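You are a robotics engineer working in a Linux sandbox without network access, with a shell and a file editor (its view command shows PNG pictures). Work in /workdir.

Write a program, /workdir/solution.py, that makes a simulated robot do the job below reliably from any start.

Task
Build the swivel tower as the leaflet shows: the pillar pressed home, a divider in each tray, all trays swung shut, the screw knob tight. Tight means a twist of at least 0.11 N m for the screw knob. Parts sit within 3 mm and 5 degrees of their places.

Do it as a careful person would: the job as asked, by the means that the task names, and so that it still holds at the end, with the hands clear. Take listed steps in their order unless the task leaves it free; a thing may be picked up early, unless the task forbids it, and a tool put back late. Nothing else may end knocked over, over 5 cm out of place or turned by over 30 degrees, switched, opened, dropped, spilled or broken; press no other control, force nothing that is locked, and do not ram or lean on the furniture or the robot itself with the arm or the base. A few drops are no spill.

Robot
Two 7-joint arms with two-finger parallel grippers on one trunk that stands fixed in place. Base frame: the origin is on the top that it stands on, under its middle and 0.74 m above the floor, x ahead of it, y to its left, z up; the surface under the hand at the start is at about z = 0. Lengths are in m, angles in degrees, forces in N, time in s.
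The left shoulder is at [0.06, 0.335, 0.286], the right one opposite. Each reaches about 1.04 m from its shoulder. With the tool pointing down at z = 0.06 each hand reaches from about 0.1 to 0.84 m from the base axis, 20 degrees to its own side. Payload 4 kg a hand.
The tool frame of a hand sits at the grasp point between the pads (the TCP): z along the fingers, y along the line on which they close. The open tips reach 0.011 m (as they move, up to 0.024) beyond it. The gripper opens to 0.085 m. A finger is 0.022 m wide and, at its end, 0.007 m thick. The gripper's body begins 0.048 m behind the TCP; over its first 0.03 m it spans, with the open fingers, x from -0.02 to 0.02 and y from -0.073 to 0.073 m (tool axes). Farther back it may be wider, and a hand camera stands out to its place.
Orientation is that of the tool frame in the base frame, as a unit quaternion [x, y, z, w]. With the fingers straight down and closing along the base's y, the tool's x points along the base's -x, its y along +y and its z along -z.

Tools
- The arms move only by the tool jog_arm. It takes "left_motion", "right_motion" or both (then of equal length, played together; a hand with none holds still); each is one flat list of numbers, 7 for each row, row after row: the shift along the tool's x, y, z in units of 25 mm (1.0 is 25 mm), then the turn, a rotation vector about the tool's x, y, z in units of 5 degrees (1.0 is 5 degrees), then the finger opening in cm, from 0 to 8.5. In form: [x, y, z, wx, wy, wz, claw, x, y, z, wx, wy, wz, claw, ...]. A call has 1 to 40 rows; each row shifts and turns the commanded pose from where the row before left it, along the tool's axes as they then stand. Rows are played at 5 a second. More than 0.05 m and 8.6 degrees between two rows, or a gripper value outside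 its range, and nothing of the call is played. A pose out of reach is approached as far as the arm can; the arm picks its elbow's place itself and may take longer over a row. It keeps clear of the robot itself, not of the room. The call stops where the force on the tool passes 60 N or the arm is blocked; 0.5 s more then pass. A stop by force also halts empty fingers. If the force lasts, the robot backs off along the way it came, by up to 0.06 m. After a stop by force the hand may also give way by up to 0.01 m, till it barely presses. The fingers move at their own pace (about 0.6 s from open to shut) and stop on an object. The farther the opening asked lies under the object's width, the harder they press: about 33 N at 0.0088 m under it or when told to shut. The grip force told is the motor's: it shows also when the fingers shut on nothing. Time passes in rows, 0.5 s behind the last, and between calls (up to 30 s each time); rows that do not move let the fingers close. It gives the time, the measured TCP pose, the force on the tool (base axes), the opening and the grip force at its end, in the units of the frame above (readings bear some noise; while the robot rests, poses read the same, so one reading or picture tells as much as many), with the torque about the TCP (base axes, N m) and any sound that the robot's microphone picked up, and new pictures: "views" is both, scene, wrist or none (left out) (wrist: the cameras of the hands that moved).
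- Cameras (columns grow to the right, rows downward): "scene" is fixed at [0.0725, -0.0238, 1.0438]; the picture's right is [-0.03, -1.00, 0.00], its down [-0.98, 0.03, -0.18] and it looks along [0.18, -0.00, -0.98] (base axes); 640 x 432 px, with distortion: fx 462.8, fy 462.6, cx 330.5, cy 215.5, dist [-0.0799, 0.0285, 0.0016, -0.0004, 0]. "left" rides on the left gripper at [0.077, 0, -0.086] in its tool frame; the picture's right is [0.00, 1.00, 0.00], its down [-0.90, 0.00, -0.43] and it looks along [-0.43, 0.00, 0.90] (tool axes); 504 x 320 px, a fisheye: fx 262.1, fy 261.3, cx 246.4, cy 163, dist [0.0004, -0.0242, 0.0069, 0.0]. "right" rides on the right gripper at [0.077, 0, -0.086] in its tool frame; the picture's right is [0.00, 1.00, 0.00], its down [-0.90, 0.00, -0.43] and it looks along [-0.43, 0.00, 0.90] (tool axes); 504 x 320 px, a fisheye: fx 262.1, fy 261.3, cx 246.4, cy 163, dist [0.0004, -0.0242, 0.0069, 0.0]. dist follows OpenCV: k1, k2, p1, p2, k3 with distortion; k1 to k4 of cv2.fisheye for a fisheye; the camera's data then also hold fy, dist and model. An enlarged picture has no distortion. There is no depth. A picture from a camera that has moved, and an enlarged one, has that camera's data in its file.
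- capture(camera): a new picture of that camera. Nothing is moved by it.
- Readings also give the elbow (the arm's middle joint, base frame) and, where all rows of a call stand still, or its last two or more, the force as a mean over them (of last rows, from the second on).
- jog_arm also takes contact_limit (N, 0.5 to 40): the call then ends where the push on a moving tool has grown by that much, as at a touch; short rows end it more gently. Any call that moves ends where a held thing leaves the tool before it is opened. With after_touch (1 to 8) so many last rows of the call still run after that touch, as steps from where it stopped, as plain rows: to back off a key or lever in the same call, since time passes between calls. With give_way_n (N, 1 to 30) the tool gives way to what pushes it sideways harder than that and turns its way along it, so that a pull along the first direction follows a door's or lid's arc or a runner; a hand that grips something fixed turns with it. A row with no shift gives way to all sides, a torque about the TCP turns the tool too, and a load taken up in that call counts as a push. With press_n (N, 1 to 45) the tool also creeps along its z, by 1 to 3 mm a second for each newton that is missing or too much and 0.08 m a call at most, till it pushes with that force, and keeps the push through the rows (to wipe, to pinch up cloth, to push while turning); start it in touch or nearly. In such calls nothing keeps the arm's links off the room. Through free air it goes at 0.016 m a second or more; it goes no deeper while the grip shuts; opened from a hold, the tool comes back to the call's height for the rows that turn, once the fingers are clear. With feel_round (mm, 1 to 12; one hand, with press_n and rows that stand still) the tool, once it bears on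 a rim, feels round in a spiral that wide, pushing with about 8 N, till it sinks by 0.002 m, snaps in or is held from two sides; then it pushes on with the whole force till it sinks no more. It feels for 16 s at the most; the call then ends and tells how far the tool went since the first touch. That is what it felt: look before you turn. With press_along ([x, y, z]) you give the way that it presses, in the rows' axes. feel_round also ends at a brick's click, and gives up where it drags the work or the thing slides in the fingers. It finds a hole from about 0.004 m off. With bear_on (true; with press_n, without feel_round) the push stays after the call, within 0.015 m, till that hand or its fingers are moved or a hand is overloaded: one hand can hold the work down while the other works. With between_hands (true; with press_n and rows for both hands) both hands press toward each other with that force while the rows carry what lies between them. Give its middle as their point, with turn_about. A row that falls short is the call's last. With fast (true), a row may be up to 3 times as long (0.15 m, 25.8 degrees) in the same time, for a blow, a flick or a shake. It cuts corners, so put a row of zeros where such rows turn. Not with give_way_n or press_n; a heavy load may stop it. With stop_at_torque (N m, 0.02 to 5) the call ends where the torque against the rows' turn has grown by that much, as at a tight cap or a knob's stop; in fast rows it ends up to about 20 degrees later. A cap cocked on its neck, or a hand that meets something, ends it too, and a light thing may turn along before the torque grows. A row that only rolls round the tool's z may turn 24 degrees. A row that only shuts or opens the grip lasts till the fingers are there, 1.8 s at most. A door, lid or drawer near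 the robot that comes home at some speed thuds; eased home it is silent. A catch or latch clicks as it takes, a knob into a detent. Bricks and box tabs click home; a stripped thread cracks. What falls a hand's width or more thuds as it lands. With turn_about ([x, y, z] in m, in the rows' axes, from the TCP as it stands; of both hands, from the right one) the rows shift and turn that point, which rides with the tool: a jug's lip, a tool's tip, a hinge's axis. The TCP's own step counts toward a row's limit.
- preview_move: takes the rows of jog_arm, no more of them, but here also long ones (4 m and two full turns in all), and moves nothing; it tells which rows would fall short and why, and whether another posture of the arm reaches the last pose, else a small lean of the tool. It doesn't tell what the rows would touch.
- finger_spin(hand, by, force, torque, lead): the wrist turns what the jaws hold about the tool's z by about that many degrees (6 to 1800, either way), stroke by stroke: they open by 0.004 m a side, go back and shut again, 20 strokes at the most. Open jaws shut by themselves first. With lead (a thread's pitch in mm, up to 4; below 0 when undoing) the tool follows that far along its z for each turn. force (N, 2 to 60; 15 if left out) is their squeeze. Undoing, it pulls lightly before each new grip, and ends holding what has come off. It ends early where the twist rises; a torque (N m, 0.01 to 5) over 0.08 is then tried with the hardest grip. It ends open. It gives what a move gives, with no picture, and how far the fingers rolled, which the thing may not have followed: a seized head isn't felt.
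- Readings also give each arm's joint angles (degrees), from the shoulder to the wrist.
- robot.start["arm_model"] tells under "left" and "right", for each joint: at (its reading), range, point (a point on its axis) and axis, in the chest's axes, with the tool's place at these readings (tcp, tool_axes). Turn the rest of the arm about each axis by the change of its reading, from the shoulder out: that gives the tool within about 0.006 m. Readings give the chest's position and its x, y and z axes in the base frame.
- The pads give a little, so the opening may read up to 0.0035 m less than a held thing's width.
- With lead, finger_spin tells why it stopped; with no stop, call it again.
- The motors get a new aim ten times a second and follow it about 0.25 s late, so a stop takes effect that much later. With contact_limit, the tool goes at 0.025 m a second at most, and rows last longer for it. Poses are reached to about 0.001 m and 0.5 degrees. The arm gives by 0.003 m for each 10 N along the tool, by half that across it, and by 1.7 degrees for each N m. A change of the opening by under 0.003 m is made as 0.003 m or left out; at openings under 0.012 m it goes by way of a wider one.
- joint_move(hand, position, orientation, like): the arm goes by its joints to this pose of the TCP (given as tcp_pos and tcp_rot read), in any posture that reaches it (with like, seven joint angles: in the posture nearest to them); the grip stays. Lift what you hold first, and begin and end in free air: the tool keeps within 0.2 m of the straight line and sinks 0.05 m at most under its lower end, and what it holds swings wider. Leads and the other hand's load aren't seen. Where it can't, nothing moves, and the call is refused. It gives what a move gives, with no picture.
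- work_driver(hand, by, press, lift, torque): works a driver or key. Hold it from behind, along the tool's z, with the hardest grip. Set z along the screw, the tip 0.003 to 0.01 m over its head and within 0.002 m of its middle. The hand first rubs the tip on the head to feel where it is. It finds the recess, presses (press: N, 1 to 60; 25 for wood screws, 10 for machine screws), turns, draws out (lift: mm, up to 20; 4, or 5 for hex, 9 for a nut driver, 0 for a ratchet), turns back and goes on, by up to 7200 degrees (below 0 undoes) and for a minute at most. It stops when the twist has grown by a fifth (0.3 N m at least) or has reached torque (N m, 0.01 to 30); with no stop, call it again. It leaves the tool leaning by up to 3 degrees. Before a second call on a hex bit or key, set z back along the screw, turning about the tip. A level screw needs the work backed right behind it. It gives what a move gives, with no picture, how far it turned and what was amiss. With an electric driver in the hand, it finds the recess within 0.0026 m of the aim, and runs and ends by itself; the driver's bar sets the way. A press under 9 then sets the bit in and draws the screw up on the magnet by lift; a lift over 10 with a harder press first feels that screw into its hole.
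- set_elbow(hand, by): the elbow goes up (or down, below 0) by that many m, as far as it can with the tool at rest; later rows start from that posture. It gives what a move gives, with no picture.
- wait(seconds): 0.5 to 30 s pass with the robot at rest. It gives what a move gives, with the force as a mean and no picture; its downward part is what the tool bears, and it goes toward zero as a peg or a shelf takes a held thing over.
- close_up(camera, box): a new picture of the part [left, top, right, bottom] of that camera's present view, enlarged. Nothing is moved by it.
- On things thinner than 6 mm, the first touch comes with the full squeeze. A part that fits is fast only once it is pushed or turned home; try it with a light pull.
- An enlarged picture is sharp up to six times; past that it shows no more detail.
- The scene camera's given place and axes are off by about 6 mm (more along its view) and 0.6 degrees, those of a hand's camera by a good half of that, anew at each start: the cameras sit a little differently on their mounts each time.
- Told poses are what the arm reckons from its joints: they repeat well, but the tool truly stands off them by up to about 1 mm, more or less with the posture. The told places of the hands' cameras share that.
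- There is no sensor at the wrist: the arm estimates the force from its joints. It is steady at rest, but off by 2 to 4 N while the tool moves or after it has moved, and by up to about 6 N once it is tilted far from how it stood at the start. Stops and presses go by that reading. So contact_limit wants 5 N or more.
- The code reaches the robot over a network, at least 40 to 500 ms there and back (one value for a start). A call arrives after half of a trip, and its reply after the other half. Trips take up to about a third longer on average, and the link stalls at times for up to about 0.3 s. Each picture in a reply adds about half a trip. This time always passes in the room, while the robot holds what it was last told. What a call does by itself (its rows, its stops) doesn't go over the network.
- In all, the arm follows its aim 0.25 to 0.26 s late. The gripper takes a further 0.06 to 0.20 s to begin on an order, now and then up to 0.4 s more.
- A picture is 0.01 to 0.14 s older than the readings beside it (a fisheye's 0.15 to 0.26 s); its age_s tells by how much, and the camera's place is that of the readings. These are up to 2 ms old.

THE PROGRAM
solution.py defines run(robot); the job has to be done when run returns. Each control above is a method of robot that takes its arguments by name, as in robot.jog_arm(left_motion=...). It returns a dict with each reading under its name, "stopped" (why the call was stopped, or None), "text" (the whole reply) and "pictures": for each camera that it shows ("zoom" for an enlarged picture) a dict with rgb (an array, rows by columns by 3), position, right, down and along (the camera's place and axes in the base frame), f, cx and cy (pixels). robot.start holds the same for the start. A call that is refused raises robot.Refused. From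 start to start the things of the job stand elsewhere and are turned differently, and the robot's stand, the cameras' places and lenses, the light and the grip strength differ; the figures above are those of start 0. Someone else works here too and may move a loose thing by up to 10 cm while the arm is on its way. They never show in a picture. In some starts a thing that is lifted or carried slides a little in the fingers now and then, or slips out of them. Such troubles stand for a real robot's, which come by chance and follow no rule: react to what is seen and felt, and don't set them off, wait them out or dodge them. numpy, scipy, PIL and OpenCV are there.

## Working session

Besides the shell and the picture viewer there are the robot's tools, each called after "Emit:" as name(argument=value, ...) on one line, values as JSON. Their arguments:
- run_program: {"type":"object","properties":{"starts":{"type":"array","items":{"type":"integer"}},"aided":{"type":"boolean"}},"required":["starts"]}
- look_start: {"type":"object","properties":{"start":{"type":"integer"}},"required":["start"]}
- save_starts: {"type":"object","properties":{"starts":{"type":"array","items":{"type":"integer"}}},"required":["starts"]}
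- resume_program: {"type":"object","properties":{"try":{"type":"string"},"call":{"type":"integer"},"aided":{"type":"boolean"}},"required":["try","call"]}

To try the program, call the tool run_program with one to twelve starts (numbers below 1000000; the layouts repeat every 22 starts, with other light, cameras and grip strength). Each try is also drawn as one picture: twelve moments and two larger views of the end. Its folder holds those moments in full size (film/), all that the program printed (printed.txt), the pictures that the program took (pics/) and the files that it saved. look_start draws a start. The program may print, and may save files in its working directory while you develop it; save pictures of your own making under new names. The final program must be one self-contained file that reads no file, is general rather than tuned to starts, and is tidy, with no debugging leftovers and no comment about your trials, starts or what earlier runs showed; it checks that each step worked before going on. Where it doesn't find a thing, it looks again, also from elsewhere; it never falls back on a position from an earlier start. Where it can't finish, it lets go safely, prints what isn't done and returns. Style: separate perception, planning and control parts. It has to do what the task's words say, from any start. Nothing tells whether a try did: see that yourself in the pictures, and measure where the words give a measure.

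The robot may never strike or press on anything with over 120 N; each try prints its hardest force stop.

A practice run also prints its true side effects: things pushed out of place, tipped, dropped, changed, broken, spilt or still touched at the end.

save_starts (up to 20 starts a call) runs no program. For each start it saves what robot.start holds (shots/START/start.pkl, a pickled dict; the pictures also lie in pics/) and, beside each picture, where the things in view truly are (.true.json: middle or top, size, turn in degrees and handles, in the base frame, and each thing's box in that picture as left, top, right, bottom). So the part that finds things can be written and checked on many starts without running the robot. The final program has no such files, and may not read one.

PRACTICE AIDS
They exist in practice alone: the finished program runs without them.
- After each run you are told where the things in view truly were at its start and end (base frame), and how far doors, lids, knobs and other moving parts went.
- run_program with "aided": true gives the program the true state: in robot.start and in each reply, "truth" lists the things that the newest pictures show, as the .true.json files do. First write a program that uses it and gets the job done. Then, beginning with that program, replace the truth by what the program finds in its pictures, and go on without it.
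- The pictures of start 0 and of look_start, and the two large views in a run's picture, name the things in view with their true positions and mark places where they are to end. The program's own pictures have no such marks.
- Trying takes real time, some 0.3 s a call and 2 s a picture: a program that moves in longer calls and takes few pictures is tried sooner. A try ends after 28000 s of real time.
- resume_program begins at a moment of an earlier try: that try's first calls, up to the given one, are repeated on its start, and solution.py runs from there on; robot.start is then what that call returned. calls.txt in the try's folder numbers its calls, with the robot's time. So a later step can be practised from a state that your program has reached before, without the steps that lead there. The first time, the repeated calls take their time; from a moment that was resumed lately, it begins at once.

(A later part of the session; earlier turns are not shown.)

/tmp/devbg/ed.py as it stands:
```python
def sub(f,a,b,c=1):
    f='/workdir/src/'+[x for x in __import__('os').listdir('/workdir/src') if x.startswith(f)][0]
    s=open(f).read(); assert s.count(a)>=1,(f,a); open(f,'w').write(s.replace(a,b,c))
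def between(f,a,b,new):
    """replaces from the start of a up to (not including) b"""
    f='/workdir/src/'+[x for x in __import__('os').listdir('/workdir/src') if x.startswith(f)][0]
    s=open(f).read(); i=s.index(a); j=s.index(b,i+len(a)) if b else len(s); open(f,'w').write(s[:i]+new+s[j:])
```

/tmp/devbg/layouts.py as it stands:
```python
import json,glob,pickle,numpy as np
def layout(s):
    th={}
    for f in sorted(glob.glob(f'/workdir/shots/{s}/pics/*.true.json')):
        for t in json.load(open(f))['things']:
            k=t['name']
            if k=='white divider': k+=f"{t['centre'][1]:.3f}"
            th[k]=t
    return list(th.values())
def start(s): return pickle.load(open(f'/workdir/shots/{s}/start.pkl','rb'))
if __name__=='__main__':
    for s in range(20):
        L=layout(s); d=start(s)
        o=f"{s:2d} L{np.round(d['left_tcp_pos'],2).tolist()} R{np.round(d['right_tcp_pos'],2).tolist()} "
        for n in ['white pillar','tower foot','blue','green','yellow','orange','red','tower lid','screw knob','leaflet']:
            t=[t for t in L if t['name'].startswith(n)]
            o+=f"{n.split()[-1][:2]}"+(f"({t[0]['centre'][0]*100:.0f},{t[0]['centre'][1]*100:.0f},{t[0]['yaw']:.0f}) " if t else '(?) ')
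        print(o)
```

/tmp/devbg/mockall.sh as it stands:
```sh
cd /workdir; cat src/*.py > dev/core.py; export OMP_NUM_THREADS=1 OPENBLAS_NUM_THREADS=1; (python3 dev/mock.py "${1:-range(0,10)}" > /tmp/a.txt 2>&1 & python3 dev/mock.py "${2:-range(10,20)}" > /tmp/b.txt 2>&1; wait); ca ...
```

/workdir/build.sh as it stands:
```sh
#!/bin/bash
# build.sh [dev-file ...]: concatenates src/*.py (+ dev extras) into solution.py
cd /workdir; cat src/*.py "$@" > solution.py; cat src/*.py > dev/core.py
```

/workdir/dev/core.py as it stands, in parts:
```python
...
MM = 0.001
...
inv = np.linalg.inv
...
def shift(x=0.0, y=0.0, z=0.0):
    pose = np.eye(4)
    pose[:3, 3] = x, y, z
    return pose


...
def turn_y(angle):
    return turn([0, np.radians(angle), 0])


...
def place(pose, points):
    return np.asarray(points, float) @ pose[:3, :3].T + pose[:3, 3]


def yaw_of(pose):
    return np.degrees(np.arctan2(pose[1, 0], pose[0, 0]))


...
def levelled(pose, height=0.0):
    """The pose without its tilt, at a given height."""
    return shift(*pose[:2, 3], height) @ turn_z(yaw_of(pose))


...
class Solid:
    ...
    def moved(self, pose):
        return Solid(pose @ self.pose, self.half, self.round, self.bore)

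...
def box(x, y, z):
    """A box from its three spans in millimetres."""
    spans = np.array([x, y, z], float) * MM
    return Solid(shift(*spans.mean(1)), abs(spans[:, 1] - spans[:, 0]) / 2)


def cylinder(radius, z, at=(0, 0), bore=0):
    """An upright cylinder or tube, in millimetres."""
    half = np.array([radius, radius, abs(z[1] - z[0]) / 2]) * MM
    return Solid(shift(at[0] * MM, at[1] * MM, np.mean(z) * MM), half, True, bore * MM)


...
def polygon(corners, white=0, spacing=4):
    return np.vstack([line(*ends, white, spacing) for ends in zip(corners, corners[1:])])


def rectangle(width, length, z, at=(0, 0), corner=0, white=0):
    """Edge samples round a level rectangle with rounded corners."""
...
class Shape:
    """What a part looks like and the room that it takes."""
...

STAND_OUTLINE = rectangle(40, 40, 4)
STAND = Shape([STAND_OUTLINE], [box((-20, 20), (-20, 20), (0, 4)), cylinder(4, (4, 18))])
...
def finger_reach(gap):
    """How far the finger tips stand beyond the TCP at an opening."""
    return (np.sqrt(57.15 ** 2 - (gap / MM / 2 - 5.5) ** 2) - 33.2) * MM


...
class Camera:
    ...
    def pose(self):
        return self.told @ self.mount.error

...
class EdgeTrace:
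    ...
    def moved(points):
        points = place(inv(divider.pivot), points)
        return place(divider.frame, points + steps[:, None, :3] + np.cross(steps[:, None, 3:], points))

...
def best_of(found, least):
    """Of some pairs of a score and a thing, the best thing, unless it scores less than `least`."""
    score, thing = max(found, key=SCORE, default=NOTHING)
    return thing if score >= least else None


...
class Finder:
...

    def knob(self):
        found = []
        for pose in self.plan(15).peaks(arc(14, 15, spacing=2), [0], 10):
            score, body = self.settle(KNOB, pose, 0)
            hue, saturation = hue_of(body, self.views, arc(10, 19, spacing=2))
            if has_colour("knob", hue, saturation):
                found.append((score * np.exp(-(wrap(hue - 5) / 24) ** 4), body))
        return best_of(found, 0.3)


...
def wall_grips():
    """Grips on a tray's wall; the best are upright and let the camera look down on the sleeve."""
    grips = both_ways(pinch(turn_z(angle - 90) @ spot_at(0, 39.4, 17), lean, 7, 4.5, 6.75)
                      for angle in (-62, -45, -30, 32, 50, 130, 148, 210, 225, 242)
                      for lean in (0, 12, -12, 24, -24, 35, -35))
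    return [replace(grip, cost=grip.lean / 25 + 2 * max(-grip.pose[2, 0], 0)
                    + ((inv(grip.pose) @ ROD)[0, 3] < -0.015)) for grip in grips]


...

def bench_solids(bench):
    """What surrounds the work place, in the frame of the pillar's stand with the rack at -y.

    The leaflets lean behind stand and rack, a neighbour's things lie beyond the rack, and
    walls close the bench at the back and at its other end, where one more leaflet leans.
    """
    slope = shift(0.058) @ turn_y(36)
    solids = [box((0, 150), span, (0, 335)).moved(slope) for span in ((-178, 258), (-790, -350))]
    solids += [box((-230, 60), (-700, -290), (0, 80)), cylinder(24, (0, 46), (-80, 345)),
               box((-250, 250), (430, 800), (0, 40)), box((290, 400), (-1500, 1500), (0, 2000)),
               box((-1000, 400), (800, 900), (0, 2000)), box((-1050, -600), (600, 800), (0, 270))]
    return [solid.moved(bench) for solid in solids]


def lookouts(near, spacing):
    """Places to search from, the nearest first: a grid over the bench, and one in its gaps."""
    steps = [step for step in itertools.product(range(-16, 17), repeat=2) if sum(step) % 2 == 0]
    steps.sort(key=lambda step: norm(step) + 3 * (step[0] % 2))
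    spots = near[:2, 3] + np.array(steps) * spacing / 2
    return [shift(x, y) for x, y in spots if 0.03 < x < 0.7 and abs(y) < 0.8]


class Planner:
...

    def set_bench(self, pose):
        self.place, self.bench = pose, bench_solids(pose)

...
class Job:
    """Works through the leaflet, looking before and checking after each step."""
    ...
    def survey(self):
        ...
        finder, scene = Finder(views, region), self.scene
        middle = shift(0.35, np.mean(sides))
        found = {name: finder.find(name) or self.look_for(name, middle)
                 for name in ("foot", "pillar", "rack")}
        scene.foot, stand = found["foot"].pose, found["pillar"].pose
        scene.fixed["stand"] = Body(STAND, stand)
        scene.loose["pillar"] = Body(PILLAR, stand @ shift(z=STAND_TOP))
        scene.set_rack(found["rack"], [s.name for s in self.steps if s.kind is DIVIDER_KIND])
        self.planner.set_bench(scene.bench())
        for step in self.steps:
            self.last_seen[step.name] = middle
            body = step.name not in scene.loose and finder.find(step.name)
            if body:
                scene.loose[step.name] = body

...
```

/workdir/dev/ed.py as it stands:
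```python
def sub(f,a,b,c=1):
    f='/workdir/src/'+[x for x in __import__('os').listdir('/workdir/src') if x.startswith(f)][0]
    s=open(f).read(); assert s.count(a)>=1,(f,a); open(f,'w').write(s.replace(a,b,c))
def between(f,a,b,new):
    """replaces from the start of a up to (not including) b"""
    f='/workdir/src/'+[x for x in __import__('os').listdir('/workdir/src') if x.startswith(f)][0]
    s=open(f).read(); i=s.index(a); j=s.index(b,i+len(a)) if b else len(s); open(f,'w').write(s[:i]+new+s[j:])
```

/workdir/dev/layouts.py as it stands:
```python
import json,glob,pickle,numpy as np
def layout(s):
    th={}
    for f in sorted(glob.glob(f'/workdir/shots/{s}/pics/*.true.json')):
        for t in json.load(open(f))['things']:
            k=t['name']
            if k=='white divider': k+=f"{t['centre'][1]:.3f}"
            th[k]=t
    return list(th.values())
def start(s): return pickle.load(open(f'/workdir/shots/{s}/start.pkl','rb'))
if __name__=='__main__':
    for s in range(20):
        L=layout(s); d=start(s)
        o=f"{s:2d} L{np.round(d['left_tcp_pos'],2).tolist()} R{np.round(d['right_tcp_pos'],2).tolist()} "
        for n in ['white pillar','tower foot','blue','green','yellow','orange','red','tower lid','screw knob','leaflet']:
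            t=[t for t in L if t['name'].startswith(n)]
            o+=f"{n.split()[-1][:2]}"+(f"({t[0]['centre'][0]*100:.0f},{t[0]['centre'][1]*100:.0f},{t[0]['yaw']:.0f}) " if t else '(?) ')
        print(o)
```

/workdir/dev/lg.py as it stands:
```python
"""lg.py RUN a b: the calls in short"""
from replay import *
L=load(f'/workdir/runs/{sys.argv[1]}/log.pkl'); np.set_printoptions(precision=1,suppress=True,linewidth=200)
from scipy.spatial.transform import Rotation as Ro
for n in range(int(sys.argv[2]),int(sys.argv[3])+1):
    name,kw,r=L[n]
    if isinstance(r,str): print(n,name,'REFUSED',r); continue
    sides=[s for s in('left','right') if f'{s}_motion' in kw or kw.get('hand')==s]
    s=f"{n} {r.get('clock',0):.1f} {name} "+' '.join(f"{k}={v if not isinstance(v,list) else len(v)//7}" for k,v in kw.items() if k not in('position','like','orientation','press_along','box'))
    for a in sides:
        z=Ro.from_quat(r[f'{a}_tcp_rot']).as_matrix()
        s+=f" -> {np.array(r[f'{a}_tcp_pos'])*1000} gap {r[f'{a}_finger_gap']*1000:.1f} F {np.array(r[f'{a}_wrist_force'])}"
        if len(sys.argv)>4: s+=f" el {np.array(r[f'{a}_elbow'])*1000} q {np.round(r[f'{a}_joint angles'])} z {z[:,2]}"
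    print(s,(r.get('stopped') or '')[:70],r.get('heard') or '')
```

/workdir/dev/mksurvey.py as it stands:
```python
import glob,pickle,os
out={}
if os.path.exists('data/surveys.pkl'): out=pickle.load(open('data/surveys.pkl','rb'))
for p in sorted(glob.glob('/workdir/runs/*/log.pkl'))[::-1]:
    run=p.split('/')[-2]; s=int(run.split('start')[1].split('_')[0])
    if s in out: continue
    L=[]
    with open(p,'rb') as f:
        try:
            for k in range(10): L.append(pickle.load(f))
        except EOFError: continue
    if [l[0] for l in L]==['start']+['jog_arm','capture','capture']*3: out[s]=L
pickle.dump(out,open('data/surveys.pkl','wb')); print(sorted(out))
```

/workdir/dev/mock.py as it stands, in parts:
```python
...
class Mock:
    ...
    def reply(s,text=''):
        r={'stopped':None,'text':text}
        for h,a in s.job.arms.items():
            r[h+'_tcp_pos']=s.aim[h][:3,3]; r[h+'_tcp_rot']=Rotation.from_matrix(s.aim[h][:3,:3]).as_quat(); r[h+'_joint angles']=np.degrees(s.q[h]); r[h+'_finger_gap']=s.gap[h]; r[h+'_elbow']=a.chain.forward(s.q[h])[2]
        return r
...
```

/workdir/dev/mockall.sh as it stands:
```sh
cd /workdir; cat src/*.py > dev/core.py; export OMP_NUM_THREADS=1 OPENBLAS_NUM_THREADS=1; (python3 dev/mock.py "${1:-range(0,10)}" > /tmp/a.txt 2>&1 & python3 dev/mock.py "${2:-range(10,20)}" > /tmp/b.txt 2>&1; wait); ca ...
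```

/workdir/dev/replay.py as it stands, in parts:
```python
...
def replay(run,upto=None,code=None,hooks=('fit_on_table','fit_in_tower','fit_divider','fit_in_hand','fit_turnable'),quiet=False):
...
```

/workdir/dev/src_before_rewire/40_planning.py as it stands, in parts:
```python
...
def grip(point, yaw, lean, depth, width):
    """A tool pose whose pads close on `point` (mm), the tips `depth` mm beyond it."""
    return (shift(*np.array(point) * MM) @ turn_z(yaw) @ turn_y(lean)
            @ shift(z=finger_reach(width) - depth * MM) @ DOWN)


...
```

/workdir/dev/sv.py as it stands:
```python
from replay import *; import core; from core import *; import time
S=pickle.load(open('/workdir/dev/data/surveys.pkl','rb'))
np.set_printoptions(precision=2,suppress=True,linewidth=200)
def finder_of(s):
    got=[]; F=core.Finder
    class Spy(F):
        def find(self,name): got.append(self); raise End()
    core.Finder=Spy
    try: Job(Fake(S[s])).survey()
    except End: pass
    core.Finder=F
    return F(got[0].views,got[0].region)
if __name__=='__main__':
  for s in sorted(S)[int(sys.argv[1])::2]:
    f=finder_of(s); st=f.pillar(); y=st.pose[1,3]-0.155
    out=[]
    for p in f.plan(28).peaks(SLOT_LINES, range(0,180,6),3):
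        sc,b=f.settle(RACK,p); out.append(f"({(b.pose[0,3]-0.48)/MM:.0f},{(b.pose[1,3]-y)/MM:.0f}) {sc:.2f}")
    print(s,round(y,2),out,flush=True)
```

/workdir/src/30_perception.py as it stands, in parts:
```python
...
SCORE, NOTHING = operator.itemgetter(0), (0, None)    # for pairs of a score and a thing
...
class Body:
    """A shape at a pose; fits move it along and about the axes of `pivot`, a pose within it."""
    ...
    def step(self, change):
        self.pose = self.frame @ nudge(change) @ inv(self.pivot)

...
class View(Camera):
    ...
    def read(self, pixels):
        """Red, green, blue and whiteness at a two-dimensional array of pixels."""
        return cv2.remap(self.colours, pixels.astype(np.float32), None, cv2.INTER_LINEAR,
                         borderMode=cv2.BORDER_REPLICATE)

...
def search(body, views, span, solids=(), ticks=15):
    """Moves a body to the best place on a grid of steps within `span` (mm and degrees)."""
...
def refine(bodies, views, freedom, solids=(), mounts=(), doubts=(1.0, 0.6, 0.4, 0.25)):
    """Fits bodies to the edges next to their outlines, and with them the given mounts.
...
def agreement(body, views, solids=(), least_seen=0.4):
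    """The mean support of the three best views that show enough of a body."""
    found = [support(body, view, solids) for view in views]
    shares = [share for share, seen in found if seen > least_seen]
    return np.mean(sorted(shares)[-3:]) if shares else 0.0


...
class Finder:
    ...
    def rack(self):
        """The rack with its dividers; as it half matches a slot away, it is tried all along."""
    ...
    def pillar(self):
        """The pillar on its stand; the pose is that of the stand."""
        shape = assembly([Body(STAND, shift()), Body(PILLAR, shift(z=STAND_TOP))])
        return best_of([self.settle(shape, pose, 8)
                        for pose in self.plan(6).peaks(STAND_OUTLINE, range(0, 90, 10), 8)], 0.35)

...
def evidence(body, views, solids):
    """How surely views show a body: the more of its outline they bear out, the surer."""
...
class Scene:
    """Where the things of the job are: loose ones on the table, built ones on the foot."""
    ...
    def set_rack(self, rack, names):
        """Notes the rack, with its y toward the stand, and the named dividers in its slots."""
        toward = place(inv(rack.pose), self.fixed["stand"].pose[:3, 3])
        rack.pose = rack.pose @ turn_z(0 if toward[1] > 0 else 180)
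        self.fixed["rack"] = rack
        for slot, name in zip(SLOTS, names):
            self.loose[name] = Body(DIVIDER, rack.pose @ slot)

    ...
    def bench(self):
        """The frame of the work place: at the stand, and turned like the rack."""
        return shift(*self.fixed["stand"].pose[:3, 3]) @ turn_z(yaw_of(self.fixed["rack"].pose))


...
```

```bash
cd /workdir/dev; python3 mksurvey.py; python3 - <<'E'
from layouts import *
for n in range(20):
    L=layout(n)
    l=[t for t in L if 'leaf' in t['name']]; p=[t for t in L if 'pillar' in t['name']][0]
    k=[t for t in L if 'knob' in t['name']]
    print(n,[(np.round((np.array(t['centre'])-p['centre'])*1000).tolist(),t.get('size'),t['yaw']) for t in l], [np.round((np.array(t['centre'])-p['centre'])*1000).tolist() for t in k], p['centre'])
E
grep -h -i leaflet /workdir/runs/02[47]*/*.txt | head -40; ls /workdir/runs/027_start62
```

```text
[0, 1, 2, 3, 4, 5, 6, 7, 8, 9, 10, 11, 12, 13, 14, 15, 16, 17, 18, 19, 22, 23, 24, 25, 26, 27, 28, 29, 30, 31, 32, 33, 34, 35, 36, 37, 38, 39, 40, 41, 57, 60, 62, 63]
0 [([164.0, 40.0, 65.0], [0.42, 0.193, 0.265], -90.0)] [[-96.0, -167.0, -57.0]] [0.475, -0.13, 0.068]
1 [([161.0, 40.0, 65.0], [0.42, 0.193, 0.265], -88.0)] [[-104.0, -10.0, -57.0]] [0.475, -0.13, 0.068]
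2 [([170.0, 58.0, 65.0], [0.42, 0.193, 0.265], -90.0)] [[-143.0, 41.0, -57.0]] [0.475, -0.03, 0.068]
3 [] [[99.0, -217.0, -57.0]] [0.475, -0.13, 0.068]
4 [] [[-65.0, -67.0, -57.0]] [0.425, -0.18, 0.068]
5 [([164.0, 40.0, 65.0], [0.42, 0.193, 0.265], -90.0)] [[-314.0, 87.0, -57.0]] [0.475, -0.03, 0.068]
6 [] [[-293.0, 138.0, -57.0]] [0.475, 0.17, 0.068]
7 [] [[-114.0, -147.0, -57.0]] [0.475, -0.13, 0.068]
8 [] [[167.0, -235.0, -57.0]] [0.475, -0.13, 0.068]
9 [] [[-246.0, -162.0, -57.0]] [0.475, -0.33, 0.068]
10 [([160.0, 25.0, 65.0], [0.42, 0.193, 0.265], -89.0)] [[-246.0, -182.0, -57.0]] [0.425, -0.08, 0.068]
11 [] [[-115.0, -13.0, -57.0]] [0.475, 0.17, 0.068]
12 [([167.0, 46.0, 65.0], [0.42, 0.193, 0.265], -90.0)] [[-76.0, -40.0, -57.0]] [0.475, -0.13, 0.068]
13 [] [[-51.0, -20.0, -57.0]] [0.475, 0.47, 0.068]
14 [([164.0, 40.0, 65.0], [0.42, 0.193, 0.265], -90.0)] [[-185.0, -260.0, -57.0]] [0.475, -0.13, 0.068]
15 [] [[-328.0, 18.0, -57.0]] [0.475, 0.17, 0.068]
16 [] [[-139.0, -239.0, -57.0]] [0.475, -0.23, 0.068]
17 [] [[-134.0, -8.0, -57.0]] [0.475, 0.17, 0.068]
18 [([165.0, 52.0, 65.0], [0.42, 0.193, 0.265], -91.0)] [[-87.0, -248.0, -57.0]] [0.475, -0.08, 0.068]
19 [] [[124.0, -237.0, -57.0]] [0.475, 0.17, 0.068]
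calls.txt
film
film.png
log.pkl
pics
printed.txt
solution.py
```

```bash
cd /workdir/dev; cat > lf2.py <<'E'
from sv import *
SLOPE=shift(0.0685,0.04)@turn_y(26.8)
SHEET=Shape([polygon([(0,-210,0),(0,210,0),(0,210,297),(0,-210,297),(0,-210,0)],spacing=6)],[])
ims=[]
for s in sorted(S)[int(sys.argv[1])::2]:
    f=finder_of(s); st=f.pillar(); b=f.rack(); sc=Scene(); sc.fixed['stand']=Body(STAND,st.pose); sc.set_rack(b,[]); B=sc.bench()
    t=time.time()
    body=Body(SHEET,B@SLOPE,inv(SLOPE)@shift(0.13,0.04))
    search(body,f.views,(12,12,0,0,0,3),ticks=9) if 0 else None
    cands=[]
    for y in range(-60,61,10):
        c=Body(SHEET,B@shift(y=y*MM)@SLOPE,inv(SLOPE)@shift(0.13,0.04))
        search(c,f.views,(9,6,0,0,0,2.4),ticks=7)
        refine([c],f.views,(5,5,1,0.3,0.3,2),doubts=(2,1.2,.7))
        cands.append((evidence(c,f.views,[]),c))
    cands.sort(key=SCORE,reverse=True); sc_,c=cands[0]
    rel=lambda c:(inv(B)@c.frame)
    print(s,s%22,(rel(c)[:3,3]/MM).round(),round(yaw_of(rel(c)),1),f'{sc_:.1f}',[f'{a:.1f}@{rel(b)[1,3]/MM:.0f}' for a,b in cands[1:4]],f'{agreement(c,f.views,[],0.1):.2f} {time.time()-t:.1f}s',flush=True)
E
export OMP_NUM_THREADS=1; (python3 lf2.py 0 > /tmp/a.txt 2>&1 & python3 lf2.py 1 > /tmp/b.txt 2>&1; wait); sort -n -k2 /tmp/a.txt /tmp/b.txt
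```

```text
0 0 [129.  40.   1.] 0.1 10.6 ['10.5@41', '10.4@40', '4.4@-15'] 0.73 1.9s
22 0 [130.  41.   2.] 0.3 10.7 ['10.7@41', '4.5@37', '4.2@-14'] 0.76 1.9s
1 1 [127.  40.   1.] 1.7 10.0 ['3.3@46', '1.8@29', '1.8@52'] 0.69 2.0s
23 1 [127.  40.   0.] 1.7 9.4 ['8.6@40', '4.3@33', '3.5@13'] 0.75 1.9s
2 2 [132.  59.  -3.] 0.1 7.0 ['3.5@-17', '3.5@-17', '3.4@51'] 0.62 1.6s
24 2 [132.  59.  -3.] -0.1 9.1 ['4.3@54', '3.6@-17', '3.5@-17'] 0.71 3.4s
25 3 [133.  42.  -1.] 0.7 6.6 ['6.6@42', '0.4@-13', '0.4@-13'] 0.59 2.2s
3 3 [132.  42.  -3.] -0.0 10.4 ['10.4@42', '2.9@84', '2.9@84'] 0.74 1.8s
26 4 [129.  40.   0.] 0.2 11.6 ['5.4@45', '4.1@33', '3.4@-14'] 0.84 1.8s
4 4 [129.  40.   1.] 0.3 9.9 ['7.7@40', '4.1@46', '2.6@-14'] 0.80 1.8s
27 5 [129.  40.   2.] -0.2 12.6 ['12.3@40', '9.1@40', '6.9@-13'] 0.87 1.7s
5 5 [130.  40.   1.] -0.1 9.9 ['9.6@40', '3.8@-14', '3.8@-14'] 0.72 1.9s
28 6 [132.  12.  -1.] 0.0 8.1 ['8.1@12', '3.8@9', '3.3@92'] 0.70 2.4s
6 6 [133.  12.  -1.] 0.6 6.4 ['6.4@12', '1.2@8', '0.6@43'] 0.64 1.2s
29 7 [130.  41.   1.] 0.2 10.4 ['10.2@41', '4.5@-13', '4.5@-13'] 0.73 2.1s
7 7 [130.  40.   2.] -0.1 9.9 ['9.8@40', '2.7@46', '2.7@-15'] 0.71 1.7s
30 8 [130.  40.   1.] 0.2 11.8 ['11.7@41', '3.1@33', '2.9@-14'] 0.74 1.7s
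8 8 [130.  40.   1.] 0.0 11.6 ['6.2@46', '5.8@81', '5.8@81'] 0.84 1.2s
31 9 [131.  83.  -1.] 0.3 9.8 ['9.5@83', '2.8@76', '2.8@6'] 0.81 2.2s
9 9 [132.  82.  -1.] 0.0 10.8 ['10.7@82', '3.7@77', '3.2@4'] 0.80 2.0s
10 10 [125.  25.   3.] 0.7 12.4 ['12.4@25', '4.5@15', '4.3@-29'] 0.88 2.2s
32 10 [126.  25.   1.] 0.6 11.8 ['11.8@25', '4.0@17', '3.8@-3'] 0.76 2.2s
11 11 [128.  41.   2.] -0.1 13.0 ['5.7@34', '5.5@82', '5.5@-13'] 0.83 2.5s
33 11 [129.  40.   2.] -0.3 7.6 ['7.5@41', '2.8@35', '2.7@-14'] 0.84 1.8s
12 12 [131.  46.   1.] 0.0 9.9 ['9.9@46', '2.3@88', '2.3@88'] 0.75 1.5s
34 12 [131.  46.   1.] 0.2 9.5 ['9.5@46', '3.4@-28', '2.8@-8'] 0.70 2.3s
13 13 [132.  66.  -1.] 0.3 6.4 ['6.4@66', '2.9@-12', '2.9@-12'] 0.62 3.4s
35 13 [132.  66.  -1.] 0.5 8.5 ['8.5@66', '3.7@-9', '3.7@-8'] 0.75 1.0s
57 13 [132.  66.  -1.] 0.3 6.0 ['6.0@66', '2.4@107', '1.9@75'] 0.63 1.3s
14 14 [129.  40.   2.] 0.0 11.4 ['5.1@45', '4.1@-14', '4.1@-15'] 0.82 2.4s
36 14 [129.  40.   1.] 0.2 11.6 ['3.4@49', '3.3@81', '3.1@52'] 0.77 1.1s
15 15 [128.  37.   2.] 2.0 10.9 ['10.9@37', '6.4@42', '4.1@27'] 0.87 2.1s
37 15 [128.  37.   0.] 1.8 11.3 ['11.3@37', '3.5@43', '2.8@-17'] 0.84 1.0s
16 16 [132.  28.  -3.] 0.3 10.9 ['10.7@28', '4.3@102', '3.6@70'] 0.79 2.2s
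38 16 [132.  28.  -1.] 0.2 10.3 ['10.3@28', '1.3@105', '0.9@34'] 0.66 1.2s
60 16 [131.  28.  -2.] 0.1 10.9 ['10.9@28', '4.0@34', '2.8@70'] 0.80 1.3s
17 17 [130.  40.   1.] 0.0 12.3 ['11.8@40', '6.2@46', '5.2@-14'] 0.84 2.0s
39 17 [130.  40.   1.] -0.1 12.1 ['11.9@40', '5.0@-14', '4.9@46'] 0.83 1.1s
18 18 [131.  53.   0.] -0.4 10.8 ['10.8@53', '5.2@-21', '4.8@47'] 0.75 1.8s
40 18 [132.  52.   0.] -0.8 7.0 ['6.8@52', '2.8@-22', '1.9@63'] 0.71 1.2s
62 18 [130.  53.   1.] -0.2 9.9 ['9.8@53', '2.9@-21', '2.8@-1'] 0.70 1.4s
19 19 [130.  39.   2.] -0.2 8.3 ['8.2@40', '8.2@39', '4.1@81'] 0.75 1.9s
41 19 [129.  41.   2.] -0.1 8.2 ['8.0@41', '6.5@40', '3.7@-12'] 0.76 1.4s
63 19 [130.  40.   2.] -0.0 12.5 ['12.3@41', '5.9@-14', '5.7@13'] 0.85 1.0s
```

```bash
cd /workdir/dev; cat > e1.py <<'E'
from ed import *
sub('20','''STAND_OUTLINE = rectangle(40, 40, 4)''','''BOARD_AT = shift(68.5 * MM, 40 * MM)    # where the leaflet usually stands, seen from the stand
BOARD = Shape([polygon([(0, -210, 0), (0, 210, 0), (134, 210, 265), (134, -210, 265),
                        (0, -210, 0)], spacing=6)], [])

STAND_OUTLINE = rectangle(40, 40, 4)''')
sub('30','''    def knob(self):
        found = []
''','''    def board(self, near):
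        """The leaflet, which may stand some way to either side of a pose."""
        boards = [Body(BOARD, near @ shift(y=y * MM), shift(0.06)) for y in range(-84, 85, 7)]
        for board in boards:
            search(board, self.views, (9, 6, 0, 0, 0, 2.4), ticks=7)
            refine([board], self.views, (5, 5, 1, 0.3, 0.3, 2), doubts=(2, 1.2, 0.7))
        return best_of([(evidence(board, self.views, []), board) for board in boards], 5)

    def knob(self):
        found = []
''')
between('40','def bench_solids(bench):','def lookouts','''def bench_solids(bench, board):
    """What surrounds the work place, in the frame of the pillar's stand with the rack at -y.

    The leaflet leans behind stand and rack, and is given more room if it was not seen.  A
    neighbour's things and leaflet lie beyond the rack, and walls close the bench at the back
    and at its other end, where one more leaflet leans.
    """
    def leaning(pose, span):
        return box((-5, 150), span, (0, 305)).moved(pose @ turn_y(27))

    solids = [leaning(BOARD_AT, (-830, -390)), box((-230, 60), (-700, -290), (0, 80)),
              cylinder(24, (0, 46), (-80, 345)), box((-250, 250), (430, 800), (0, 40)),
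              box((290, 400), (-1500, 1500), (0, 2000)), box((-1000, 400), (800, 900), (0, 2000)),
              box((-1050, -600), (600, 800), (0, 270))]
    own = leaning(levelled(board.pose), (-216, 216)) if board else leaning(bench @ BOARD_AT, (-240, 260))
    return [own, *(solid.moved(bench) for solid in solids)]


''')
sub('40','''    def set_bench(self, pose):
        self.place, self.bench = pose, bench_solids(pose)''','''    def set_bench(self, pose, board):
        self.place, self.bench = pose, bench_solids(pose, board)''')
sub('60','''        self.planner.set_bench(scene.bench())''','''        self.planner.set_bench(scene.bench(), finder.board(scene.bench() @ BOARD_AT))''')
E
PYTHONPATH=. python3 e1.py
grep -n "set_bench" *.py | grep -v core.py; grep -n "grasp_force" *.py | head
```

```text
e1.py:39:sub('40','''    def set_bench(self, pose):
e1.py:40:        self.place, self.bench = pose, bench_solids(pose)''','''    def set_bench(self, pose, board):
e1.py:42:sub('60','''        self.planner.set_bench(scene.bench())''','''        self.planner.set_bench(scene.bench(), finder.board(scene.bench() @ BOARD_AT))''')
mock.py:40:        sc.set_rack(Body(RACK,P@shift(0.005,-0.155)),[x.name for x in s.steps if x.kind is DIVIDER_KIND]); s.planner.set_bench(sc.bench()); s.width={}
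rec.py:50:    job.planner.set_bench(sc.bench()); job.survey = lambda: None
core.py:2115:        self.elbow, self.squeeze = np.array(reply[f"{side}_elbow"]), reply[f"{side}_grasp_force"]
exp_drop.py:49:        print("squeeze", squeeze, r[s + "_finger_gap"], r[s + "_grasp_force"], r[s + "_wrist_force"], r.get("heard"), r["stopped"])
kn.py:10:            G.append(r[f'{a}_grasp_force']); gap.append(r[f'{a}_finger_gap']); T.append(r[f'{a}_ft_torque'][2]); S.append((p[f'{a}_tcp_pos'][2]-r[f'{a}_tcp_pos'][2])*1000)
lib1.py:25:        print(f"{r['clock']:.1f} {tag}: p={s.pose[:3,3]} f={s.f} t={r[s.h+'_ft_torque']} gap={s.gap} g={r[s.h+'_grasp_force']} q7={s.q[6]}",*extra)
```

```bash
cd /workdir/dev; python3 - <<'E'
s=open('mock.py').read()
s=s.replace("s.planner.set_bench(sc.bench());","s.planner.set_bench(sc.bench(),Body(BOARD,P@shift(0.0685,MM*{2:59,3:42,6:12,9:82,10:25,12:46,13:66,15:37,16:28,18:53}.get(s.n if s.m is None else s.m,40))));")
s=s.replace("r[h+'_finger_gap']=s.gap[h];","r[h+'_finger_gap']=s.gap[h]; r[h+'_grasp_force']=30;")
open('mock.py','w').write(s)
s=open('rec.py').read()
s=s.replace("job.planner.set_bench(sc.bench());","job.planner.set_bench(sc.bench(), None);")
open('rec.py','w').write(s)
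E
bash mockall.sh
```

```text
0 piR0 blL0 dL1 grL2 dL1 yeL0 dL1 orL1 dR1 reR0 dR0 liR0 knR1 | T331 c30 sw77 e2 g124
1 piR0 blL1> blL0 dL1 grR1 dL1 yeL0 dL1 orR0 dR1 reR0 dR0 liR0 knL0 | T375 c38 sw119 e3 g70
2 piR0 blL1 dL1 grR1 dL1 yeL0 dL1 orR0 dR1 reR0 dR0 liR0 knR0 | T347 c17 sw76 e2 g78
3 piL0 blL1 dL2 grL1> grL2 dL1 yeL0 dL1 orL1 dR1 reR0 dR0 liR0 knR1> knR0 | T412 c93 sw118 e5 g117
4 piL0 blL2 dL2 grR2 dL2 yeL1 dL3 orL1 dR1 reR0 dR0 liL0 knL0 | T350 c16 sw138 e2 g60
5 piL0 blL1 dL1 grR1 dL1 yeL0 dL1 orR0 dR1 reR0 dR0 liR0 knR0 | T333 c14 sw66 e2 g59
6 piL0 blR0 dR2 grL4 dR2 yeR0 dR2 orL3> orL0 dL1 reL0 dR0 liL0 knR2> knL0 | T410 c51 sw79 e4 g32
7 piL0 blL1 dL3 grR1 dL3 yeL0 dR3 orR0 dR1 reL0 dR0 liR0 knL0 | T372 c11 sw118 e4 g39
8 piL0 blL2 dL1 grR1 dL1 yeR1 dL1 orR0 dR1 reL0 dR0 liL0 knR2> knR0 | T386 c23 sw85 e2 g21
9 piR1 blR3 dR4 grR1 dR4 yeR2 dR3 orL1 dR1 reR0 dR0 liR0 knR1> knL0 | T390 c24 sw61 e3 g19
10 piL0 blL1> blL1 dL1 grR2 dL1 yeL0 dL2 orR0 dR1 reR0 dR0 liR0 knL3 | T360 c34 sw119 e1 g22
11 piR0 blR1 dR6 grL1> grR1 dR6 yeR0 dR6 orL3 dR1 reL1 dL1 liL1 knR0 | T383 c40 sw117 e3 g23
12 piL0 blL2 dL1 grR1 dL1 yeL0 dL1 orR0 dR1 reR0 dR0 liL0 knL0 | T363 c14 sw90 e3 g68
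13 piL0 blL3 dL3 grL1 dL3 yeL3 dL3 orL0 dL1 reL0 dL0 liL1 knL0 | T316 c10 sw78 e1 g104
14 piL0 blL1 dR3 grR0 dR3 yeL0 dR3 orR0 dR1 reL0 dR0 liL0 knL1> knL0 | T391 c24 sw77 e5 g82
15 piR0 blR1 dR2 grL2 dR2 yeR0 dR1 orL2 dR1 reL0 dR0 liR0 knR1 | T342 c21 sw76 e1 g55
16 piR0 blL2 dR5 grL1 dR4 yeR2 dR3 orL0 dR1 reR1 dR0 liL0 knR1 | T390 c17 sw137 e3 g72
17 piL0 blR1 dR2 grL2 dR2 yeR0 dR2 orL1 dL1 reL0 dL0 liL0 knR1 | T310 c11 sw59 e0 g94
18 piR0 blL4 dL2 grR2 dL2 yeL0 dL2 orR0 dR1 reR0 dR0 liL0 knR1 | T357 c21 sw90 e2 g22
19 piL0 blR0 dR2 grL3 dR2 yeR0 dR2 orR2 dR1 reL0 dR0 liL0 knR1 | T330 c12 sw75 e1 g26
```

```bash
cd /workdir/dev; cat ../runs/027_start29/printed.txt | grep -v stroke; python3 lg.py 027_start29 28 44; echo; python3 lg.py 027_start29 120 136; echo; python3 lg.py 027_start60 208 224
```

```text
blue tray: the fingers met something on their way
yellow tray: the fingers met something on their way
The tower is built.
28 60.9 jog_arm left_motion=3 -> [250.6 -98.  196.8] gap 25.1 F [ 0.3  1.1 -1. ]  
29 0.0 close_up camera=left  
30 64.1 jog_arm right_motion=4 -> [ 440.  -330.   320.2] gap 85.3 F [-0.1 -0.2 -0.6]  
31 69.6 jog_arm left_motion=24 -> [ 218.  -185.9   92.4] gap 18.3 F [-1.1  0.6 -0.6]  
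32 0.0 close_up camera=left  
33 71.3 jog_arm left_motion=2 -> [ 218.  -185.7   56.1] gap 18.3 F [-0.3  1.2  0.4]  
34 73.3 jog_arm left_motion=5 contact_limit=7 -> [ 217.9 -185.9   40.4] gap 18.3 F [-0.3  0.8  0.6] stopped in row 5 (left hand): the force on the tool changed by as much 
35 74.4 jog_arm left_motion=2 -> [ 217.9 -185.9   40.4] gap 18.3 F [-0.3  1.1  1.1]  
36 75.3 jog_arm left_motion=1 -> [ 217.9 -185.9   40.4] gap 18.3 F [-0.2  1.2  1. ]  
37 77.1 jog_arm left_motion=6 contact_limit=7 -> [ 218.3 -185.9   70.7] gap 18.3 F [-0.1  1.  -1.7]  
38 78.4 jog_arm left_motion=3 -> [ 218.2 -186.2   89.7] gap 18.3 F [ 0.   0.6 -1.3]  
39 84.3 jog_arm left_motion=21 -> [ 232.2 -169.4   94.8] gap 18.3 F [-0.1  1.7 -0.5]  
40 0.0 close_up camera=left  
41 85.9 jog_arm left_motion=2 -> [ 234.1 -169.7   56.4] gap 18.3 F [ 0.8 -0.1 -0.7]  
42 87.6 jog_arm left_motion=5 contact_limit=7 -> [ 234.2 -169.7   34.3] gap 18.3 F [0.1 1.4 0.1]  
43 88.8 jog_arm left_motion=1 -> [ 234.2 -169.7   34.3] gap 4.0 F [0.1 1.4 0.2]  
44 90.3 jog_arm left_motion=4 contact_limit=7 -> [ 234.4 -169.5   50.8] gap 4.0 F [ 0.8  2.  -1.2]  

120 215.1 jog_arm right_motion=4 -> [247.1 -32.1 107.5] gap 12.1 F [0.3 1.6 0.4]  
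121 216.7 jog_arm right_motion=4 -> [247.4 -32.2 197.4] gap 12.1 F [ 0.2  0.1 -0.2]  
122 0.0 close_up camera=right  
123 221.0 jog_arm right_motion=7 -> [ 407.8 -195.3   93.5] gap 18.0 F [1.  0.2 0.3]  
124 0.0 close_up camera=right  
125 222.7 jog_arm right_motion=2 -> [ 409.2 -194.2   57.2] gap 18.0 F [0.  0.5 0.4]  
126 224.6 jog_arm right_motion=5 contact_limit=7 -> [ 408.9 -194.6   40.5] gap 18.0 F [-0.9 -0.7  2. ] stopped in row 5 (right hand): the force on the tool changed by as muc 
127 225.7 jog_arm right_motion=2 -> [ 409.  -194.5   40.6] gap 18.0 F [-1.  -0.7  1.6]  
128 226.6 jog_arm right_motion=1 -> [ 409.  -194.4   40.6] gap 18.0 F [-0.9 -0.6  1.7]  
129 228.6 jog_arm right_motion=7 contact_limit=7 -> [ 409.2 -194.3   71.2] gap 18.0 F [ 0.1 -0.5 -0.5]  
130 229.9 jog_arm right_motion=3 -> [ 408.9 -194.4   90.6] gap 18.0 F [0.5 0.4 0. ]  
131 233.5 jog_arm right_motion=9 -> [ 417.5 -459.6  320. ] gap 18.0 F [-0.1  1.2 -0.4]  
132 238.8 jog_arm left_motion=23 -> [ 359.7 -213.4   95. ] gap 18.0 F [0.2 3.  1.7]  
133 0.0 close_up camera=left  
134 240.5 jog_arm left_motion=2 -> [ 356.8 -212.9   57. ] gap 18.0 F [-0.2  2.4  0.6]  
135 242.2 jog_arm left_motion=5 contact_limit=7 -> [ 356.5 -213.    34.3] gap 18.0 F [ 0.2  1.  -0.2]  
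136 243.4 jog_arm left_motion=1 -> [ 356.5 -212.9   35.5] gap 4.0 F [1.2 0.7 0.2]  

208 424.5 jog_arm right_motion=3 -> [ 258.9 -204.2  197.4] gap 11.9 F [-0.3 -1.7 -1.9]  
209 0.0 close_up camera=right  
210 431.0 jog_arm right_motion=23 -> [-130.9 -658.6  319. ] gap 11.9 F [0.5 0.5 0.3]  
211 434.1 jog_arm left_motion=12 -> [161.6 -35.2  93.7] gap 17.8 F [ 1.9 -0.8 -3. ]  
212 0.0 close_up camera=left  
213 435.6 jog_arm left_motion=2 -> [162.2 -36.9  56.2] gap 17.8 F [ 3.2 -1.6 -1.9]  
214 437.4 jog_arm left_motion=5 contact_limit=7 -> [162.3 -37.4  41.4] gap 17.8 F [ 3.7 -0.9 -1. ] stopped in row 5 (left hand): the force on the tool changed by as much 
215 438.5 jog_arm left_motion=2 -> [162.3 -37.6  41.5] gap 17.8 F [ 3.8 -0.9 -0.5]  
216 439.4 jog_arm left_motion=1 -> [162.3 -37.6  41.5] gap 17.8 F [ 3.9 -0.9 -0.5]  
217 441.2 jog_arm left_motion=6 contact_limit=7 -> [162.7 -37.5  71.2] gap 17.8 F [ 1.4 -2.6 -2.8]  
218 442.4 jog_arm left_motion=3 -> [162.4 -37.3  91.2] gap 17.8 F [ 2.2 -0.6 -1.7]  
219 445.2 jog_arm left_motion=5 -> [145.5 -22.5  94.9] gap 17.8 F [ 3.3 -0.8 -2.1]  
220 0.0 close_up camera=left  
221 446.7 jog_arm left_motion=2 -> [144.9 -22.8  56.9] gap 17.8 F [ 2.6 -0.5 -2.8]  
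222 448.3 jog_arm left_motion=5 contact_limit=7 -> [144.5 -24.4  34.4] gap 17.8 F [ 1.7 -1.8 -1.5]  
223 449.4 jog_arm left_motion=1 -> [144.5 -24.4  34.5] gap 3.8 F [ 1.7 -1.9 -1.4]  
224 450.8 jog_arm left_motion=4 contact_limit=7 -> [145.1 -24.9  50.9] gap 3.8 F [ 2.3 -0.9 -2.3]  
```

```bash
cd /workdir/dev; cat > gr.py <<'E'
"""gr.py RUN...: tray grips: angle round the tray, lean, whether it touched"""
from replay import *; import replay as R
mod=R.module
def module(path):
    m=mod(path); f=m.Job.close_on
    def g(s,arm,body,grip,way):
        n=s.robot.n
        try: r=f(s,arm,body,grip,way); ok='ok'; return r
        except m.Trouble as e: ok='FAIL'; raise
        finally:
            if body.shape is m.TRAY:
                tip=m.place(grip.pose,(0,0,m.finger_reach(grip.width)-0.003)); rep=s.robot.log[n+2][2]
                print(run,n,s.step.name,f"angle {np.degrees(np.arctan2(tip[1],tip[0])):.0f} lean {grip.lean:.0f} z {rep[arm.side+'_tcp_pos'][2]*1000:.1f} goal {(body.pose@grip.pose)[2,3]*1000:.1f}",ok,'stop' if rep['stopped'] else '',flush=True)
    m.Job.close_on=g
    return m
R.module=module
for run in sys.argv[1:]: replay(run,hooks=(),quiet=True)
E
export OMP_NUM_THREADS=1; (timeout 560 python3 gr.py 027_start29 027_start28 027_start26 > /tmp/a.txt 2>&1 & timeout 560 python3 gr.py 027_start60 027_start30 027_start31 > /tmp/b.txt 2>&1; wait); cat /tmp/a.txt /tmp/b.txt
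```

```text
027_start29 32 blue tray angle -30 lean 0 z 40.4 goal 35.2 FAIL stop
027_start29 40 blue tray angle -62 lean 0 z 34.3 goal 34.8 ok 
027_start29 82 green tray angle -62 lean 0 z 34.6 goal 34.9 ok 
027_start29 124 yellow tray angle -30 lean 0 z 40.5 goal 35.1 FAIL stop
027_start29 133 yellow tray angle -118 lean 0 z 34.3 goal 34.7 ok 
027_start29 175 orange tray angle -62 lean 0 z 34.9 goal 34.8 ok 
027_start29 215 red tray angle 148 lean 0 z 34.2 goal 35.1 ok 
027_start28 34 blue tray angle -62 lean 0 z 34.5 goal 34.4 ok 
027_start28 57 blue tray angle -62 lean 0 z 33.7 goal 34.3 ok 
027_start28 99 green tray angle -121 lean 35 z 30.9 goal 31.4 ok 
027_start28 146 yellow tray angle -118 lean 0 z 33.4 goal 34.1 ok 
027_start28 186 orange tray angle -115 lean 35 z 30.3 goal 30.6 ok 
027_start28 199 orange tray angle -30 lean 0 z 40.2 goal 34.4 FAIL stop
027_start28 208 orange tray angle -118 lean 0 z 34.3 goal 34.8 ok 
027_start28 272 red tray angle -45 lean 0 z 34.2 goal 35.0 ok 
027_start26 32 blue tray angle -31 lean 12 z 34.4 goal 34.1 ok 
027_start26 74 green tray angle 32 lean 0 z 34.2 goal 35.0 ok 
027_start26 115 yellow tray angle 130 lean 0 z 33.5 goal 34.7 ok 
027_start26 155 orange tray angle -118 lean 0 z 34.6 goal 34.9 ok 
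027_start26 196 red tray angle -118 lean 0 z 34.7 goal 35.3 ok 
027_start60 32 blue tray angle -30 lean 0 z 36.2 goal 35.4 ok 
027_start60 87 green tray angle -63 lean 12 z 34.2 goal 34.3 ok 
027_start60 114 green tray angle -45 lean 0 z 35.2 goal 35.0 ok 
027_start60 172 yellow tray angle 130 lean 0 z 34.8 goal 34.6 ok 
027_start60 212 orange tray angle -30 lean 0 z 41.4 goal 34.9 FAIL stop
027_start60 220 orange tray angle -62 lean 0 z 34.4 goal 35.0 ok 
027_start60 262 red tray angle 130 lean 0 z 34.9 goal 34.4 ok 
027_start30 32 blue tray angle -31 lean 12 z 33.2 goal 33.7 ok 
027_start30 72 green tray angle 51 lean 12 z 33.5 goal 33.9 ok 
027_start30 116 yellow tray angle 51 lean 12 z 34.6 goal 34.2 ok 
027_start30 157 orange tray angle 32 lean 0 z 34.1 goal 34.1 ok 
027_start30 199 red tray angle 50 lean 0 z 34.5 goal 34.5 ok 
027_start31 29 blue tray angle -121 lean 35 z 30.8 goal 31.2 ok 
027_start31 71 green tray angle 33 lean 12 z 34.4 goal 34.6 ok 
027_start31 110 yellow tray angle 32 lean 0 z 34.5 goal 34.6 ok 
027_start31 150 orange tray angle 50 lean 0 z 35.0 goal 35.2 ok 
027_start31 192 red tray angle 50 lean 0 z 34.8 goal 34.5 ok 
```

```bash
cd /workdir/dev; cat > e1.py <<'E'
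from ed import *
sub('40','''for angle in (-62, -45, -30, 32, 50, 130, 148, 210, 225, 242)''','''for angle in (-62, -49, -36, 35, 50, 130, 145, 216, 229, 242)''')
sub('40','''    """Grips on a tray's wall; the best are upright and let the camera look down on the sleeve."""''','''    """Grips on a tray's wall, clear of its ribs, its handle and its sleeve.

    The best are upright and let the camera look down on the sleeve.
    """''')
E
PYTHONPATH=. python3 e1.py; bash mockall.sh
```

```text
0 piR0 blL0 dL1 grL2 dL1 yeL0 dL1 orL1 dR1 reR0 dR0 liR0 knR1 | T330 c47 sw78 e2 g124
1 piR0 blL1> blL0 dL1 grR1 dL1 yeL0 dL1 orL1 dR1 reR0 dR0 liR0 knL0 | T392 c53 sw119 e5 g63
2 piR0 blL1 dL1 grR1 dL1 yeL0 dL1 orR0 dR1 reR0 dR0 liR0 knR0 | T348 c18 sw76 e2 g76
3 piL0 blL1 dL2 grR0 dL2 yeL0 dL1 orR0 dR1 reL0 dR0 liL0 knR1> knR0 | T400 c23 sw118 e4 g48
4 piL0 blL3 dL2 grR2 dL2 yeL1 dL3 orL1 dR1 reR0 dR0 liL0 knL0 | T346 c16 sw138 e1 g61
5 piL0 blL1 dL1 grR1 dL1 yeL0 dL1 orR0 dR1 reR0 dR0 liR0 knR0 | T332 c16 sw66 e2 g57
6 piL0 blR0 dR2 grL4 dR2 yeR0 dR2 orL3> orL0 dL1 reL0 dR0 liL0 knR2> knL0 | T412 c48 sw79 e4 g36
7 piL0 blL1 dL3 grR1 dL3 yeL0 dR3 orR0 dR1 reL0 dR0 liR0 knL0 | T373 c13 sw118 e4 g39
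8 piL0 blL2 dL1 grR1 dL1 yeR1 dL1 orR0 dR1 reL0 dR0 liL0 knR2> knR0 | T386 c23 sw83 e2 g21
9 piR1 blR3 dR4 grR1 dR4 yeR2 dR3 orL1 dR1 reR0 dR0 liR0 knR1> knL0 | T408 c25 sw67 e5 g86
10 piL0 blL1> blL1 dL1 grR2 dL1 yeL0 dL2 orR0 dR1 reR0 dR0 liR0 knL3 | T363 c44 sw119 e1 g28
11 piR0 blR1 dR6 grL1> grR1 dR6 yeR0 dR6 orL3 dR1 reL1 dL1 liL1 knR0 | T381 c45 sw115 e3 g22
12 piL0 blL2 dL1 grR1 dL1 yeL0 dL1 orR0 dR1 reR0 dR0 liL0 knL0 | T363 c18 sw90 e3 g68
13 piL0 blL3 dL3 grL1 dL3 yeL3 dL3 orL0 dL1 reL0 dL0 liL1 knL0 | T334 c11 sw80 e3 g104
14 piL0 blL1 dR3 grR0 dR3 yeL0 dR3 orR0 dR1 reL0 dR0 liL0 knL1> knL0 | T388 c30 sw77 e5 g79
15 piR0 blR1 dR2 grL2 dR2 yeR0 dR2 orR2 dR1 reL0 dR0 liR0 knR1 | T340 c20 sw103 e1 g49
16 piR0 blL2 dR5 grL1 dR4 yeR2 dR3 orL0 dR1 reR1 dR0 liL0 knR1 | T395 c21 sw137 e3 g41
17 piL0 blR1 dR2 grL2 dR2 yeR0 dR2 orL2 dL1 reL0 dL0 liL0 knR1 | T311 c13 sw57 e0 g96
18 piR0 blL4 dL2 grR2 dL2 yeL0 dL2 orR0 dR1 reR0 dR0 liL0 knR1 | T357 c24 sw90 e2 g22
19 piL0 blR0 dR2 grL3 dR2 yeR0 dR2 orR1 dR1 reL0 dR0 liL0 knR1 | T331 c14 sw74 e1 g26
```

```bash
cd /workdir; cp -r src dev/src_base3; ./build.sh dev/rec.py; python3 -c "import ast;ast.parse(open('solution.py').read())"; df -h /workdir | tail -1; du -sh runs
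```

```text
/dev/vda        252G  7.4G   74G  10% /
4.7G	runs
```

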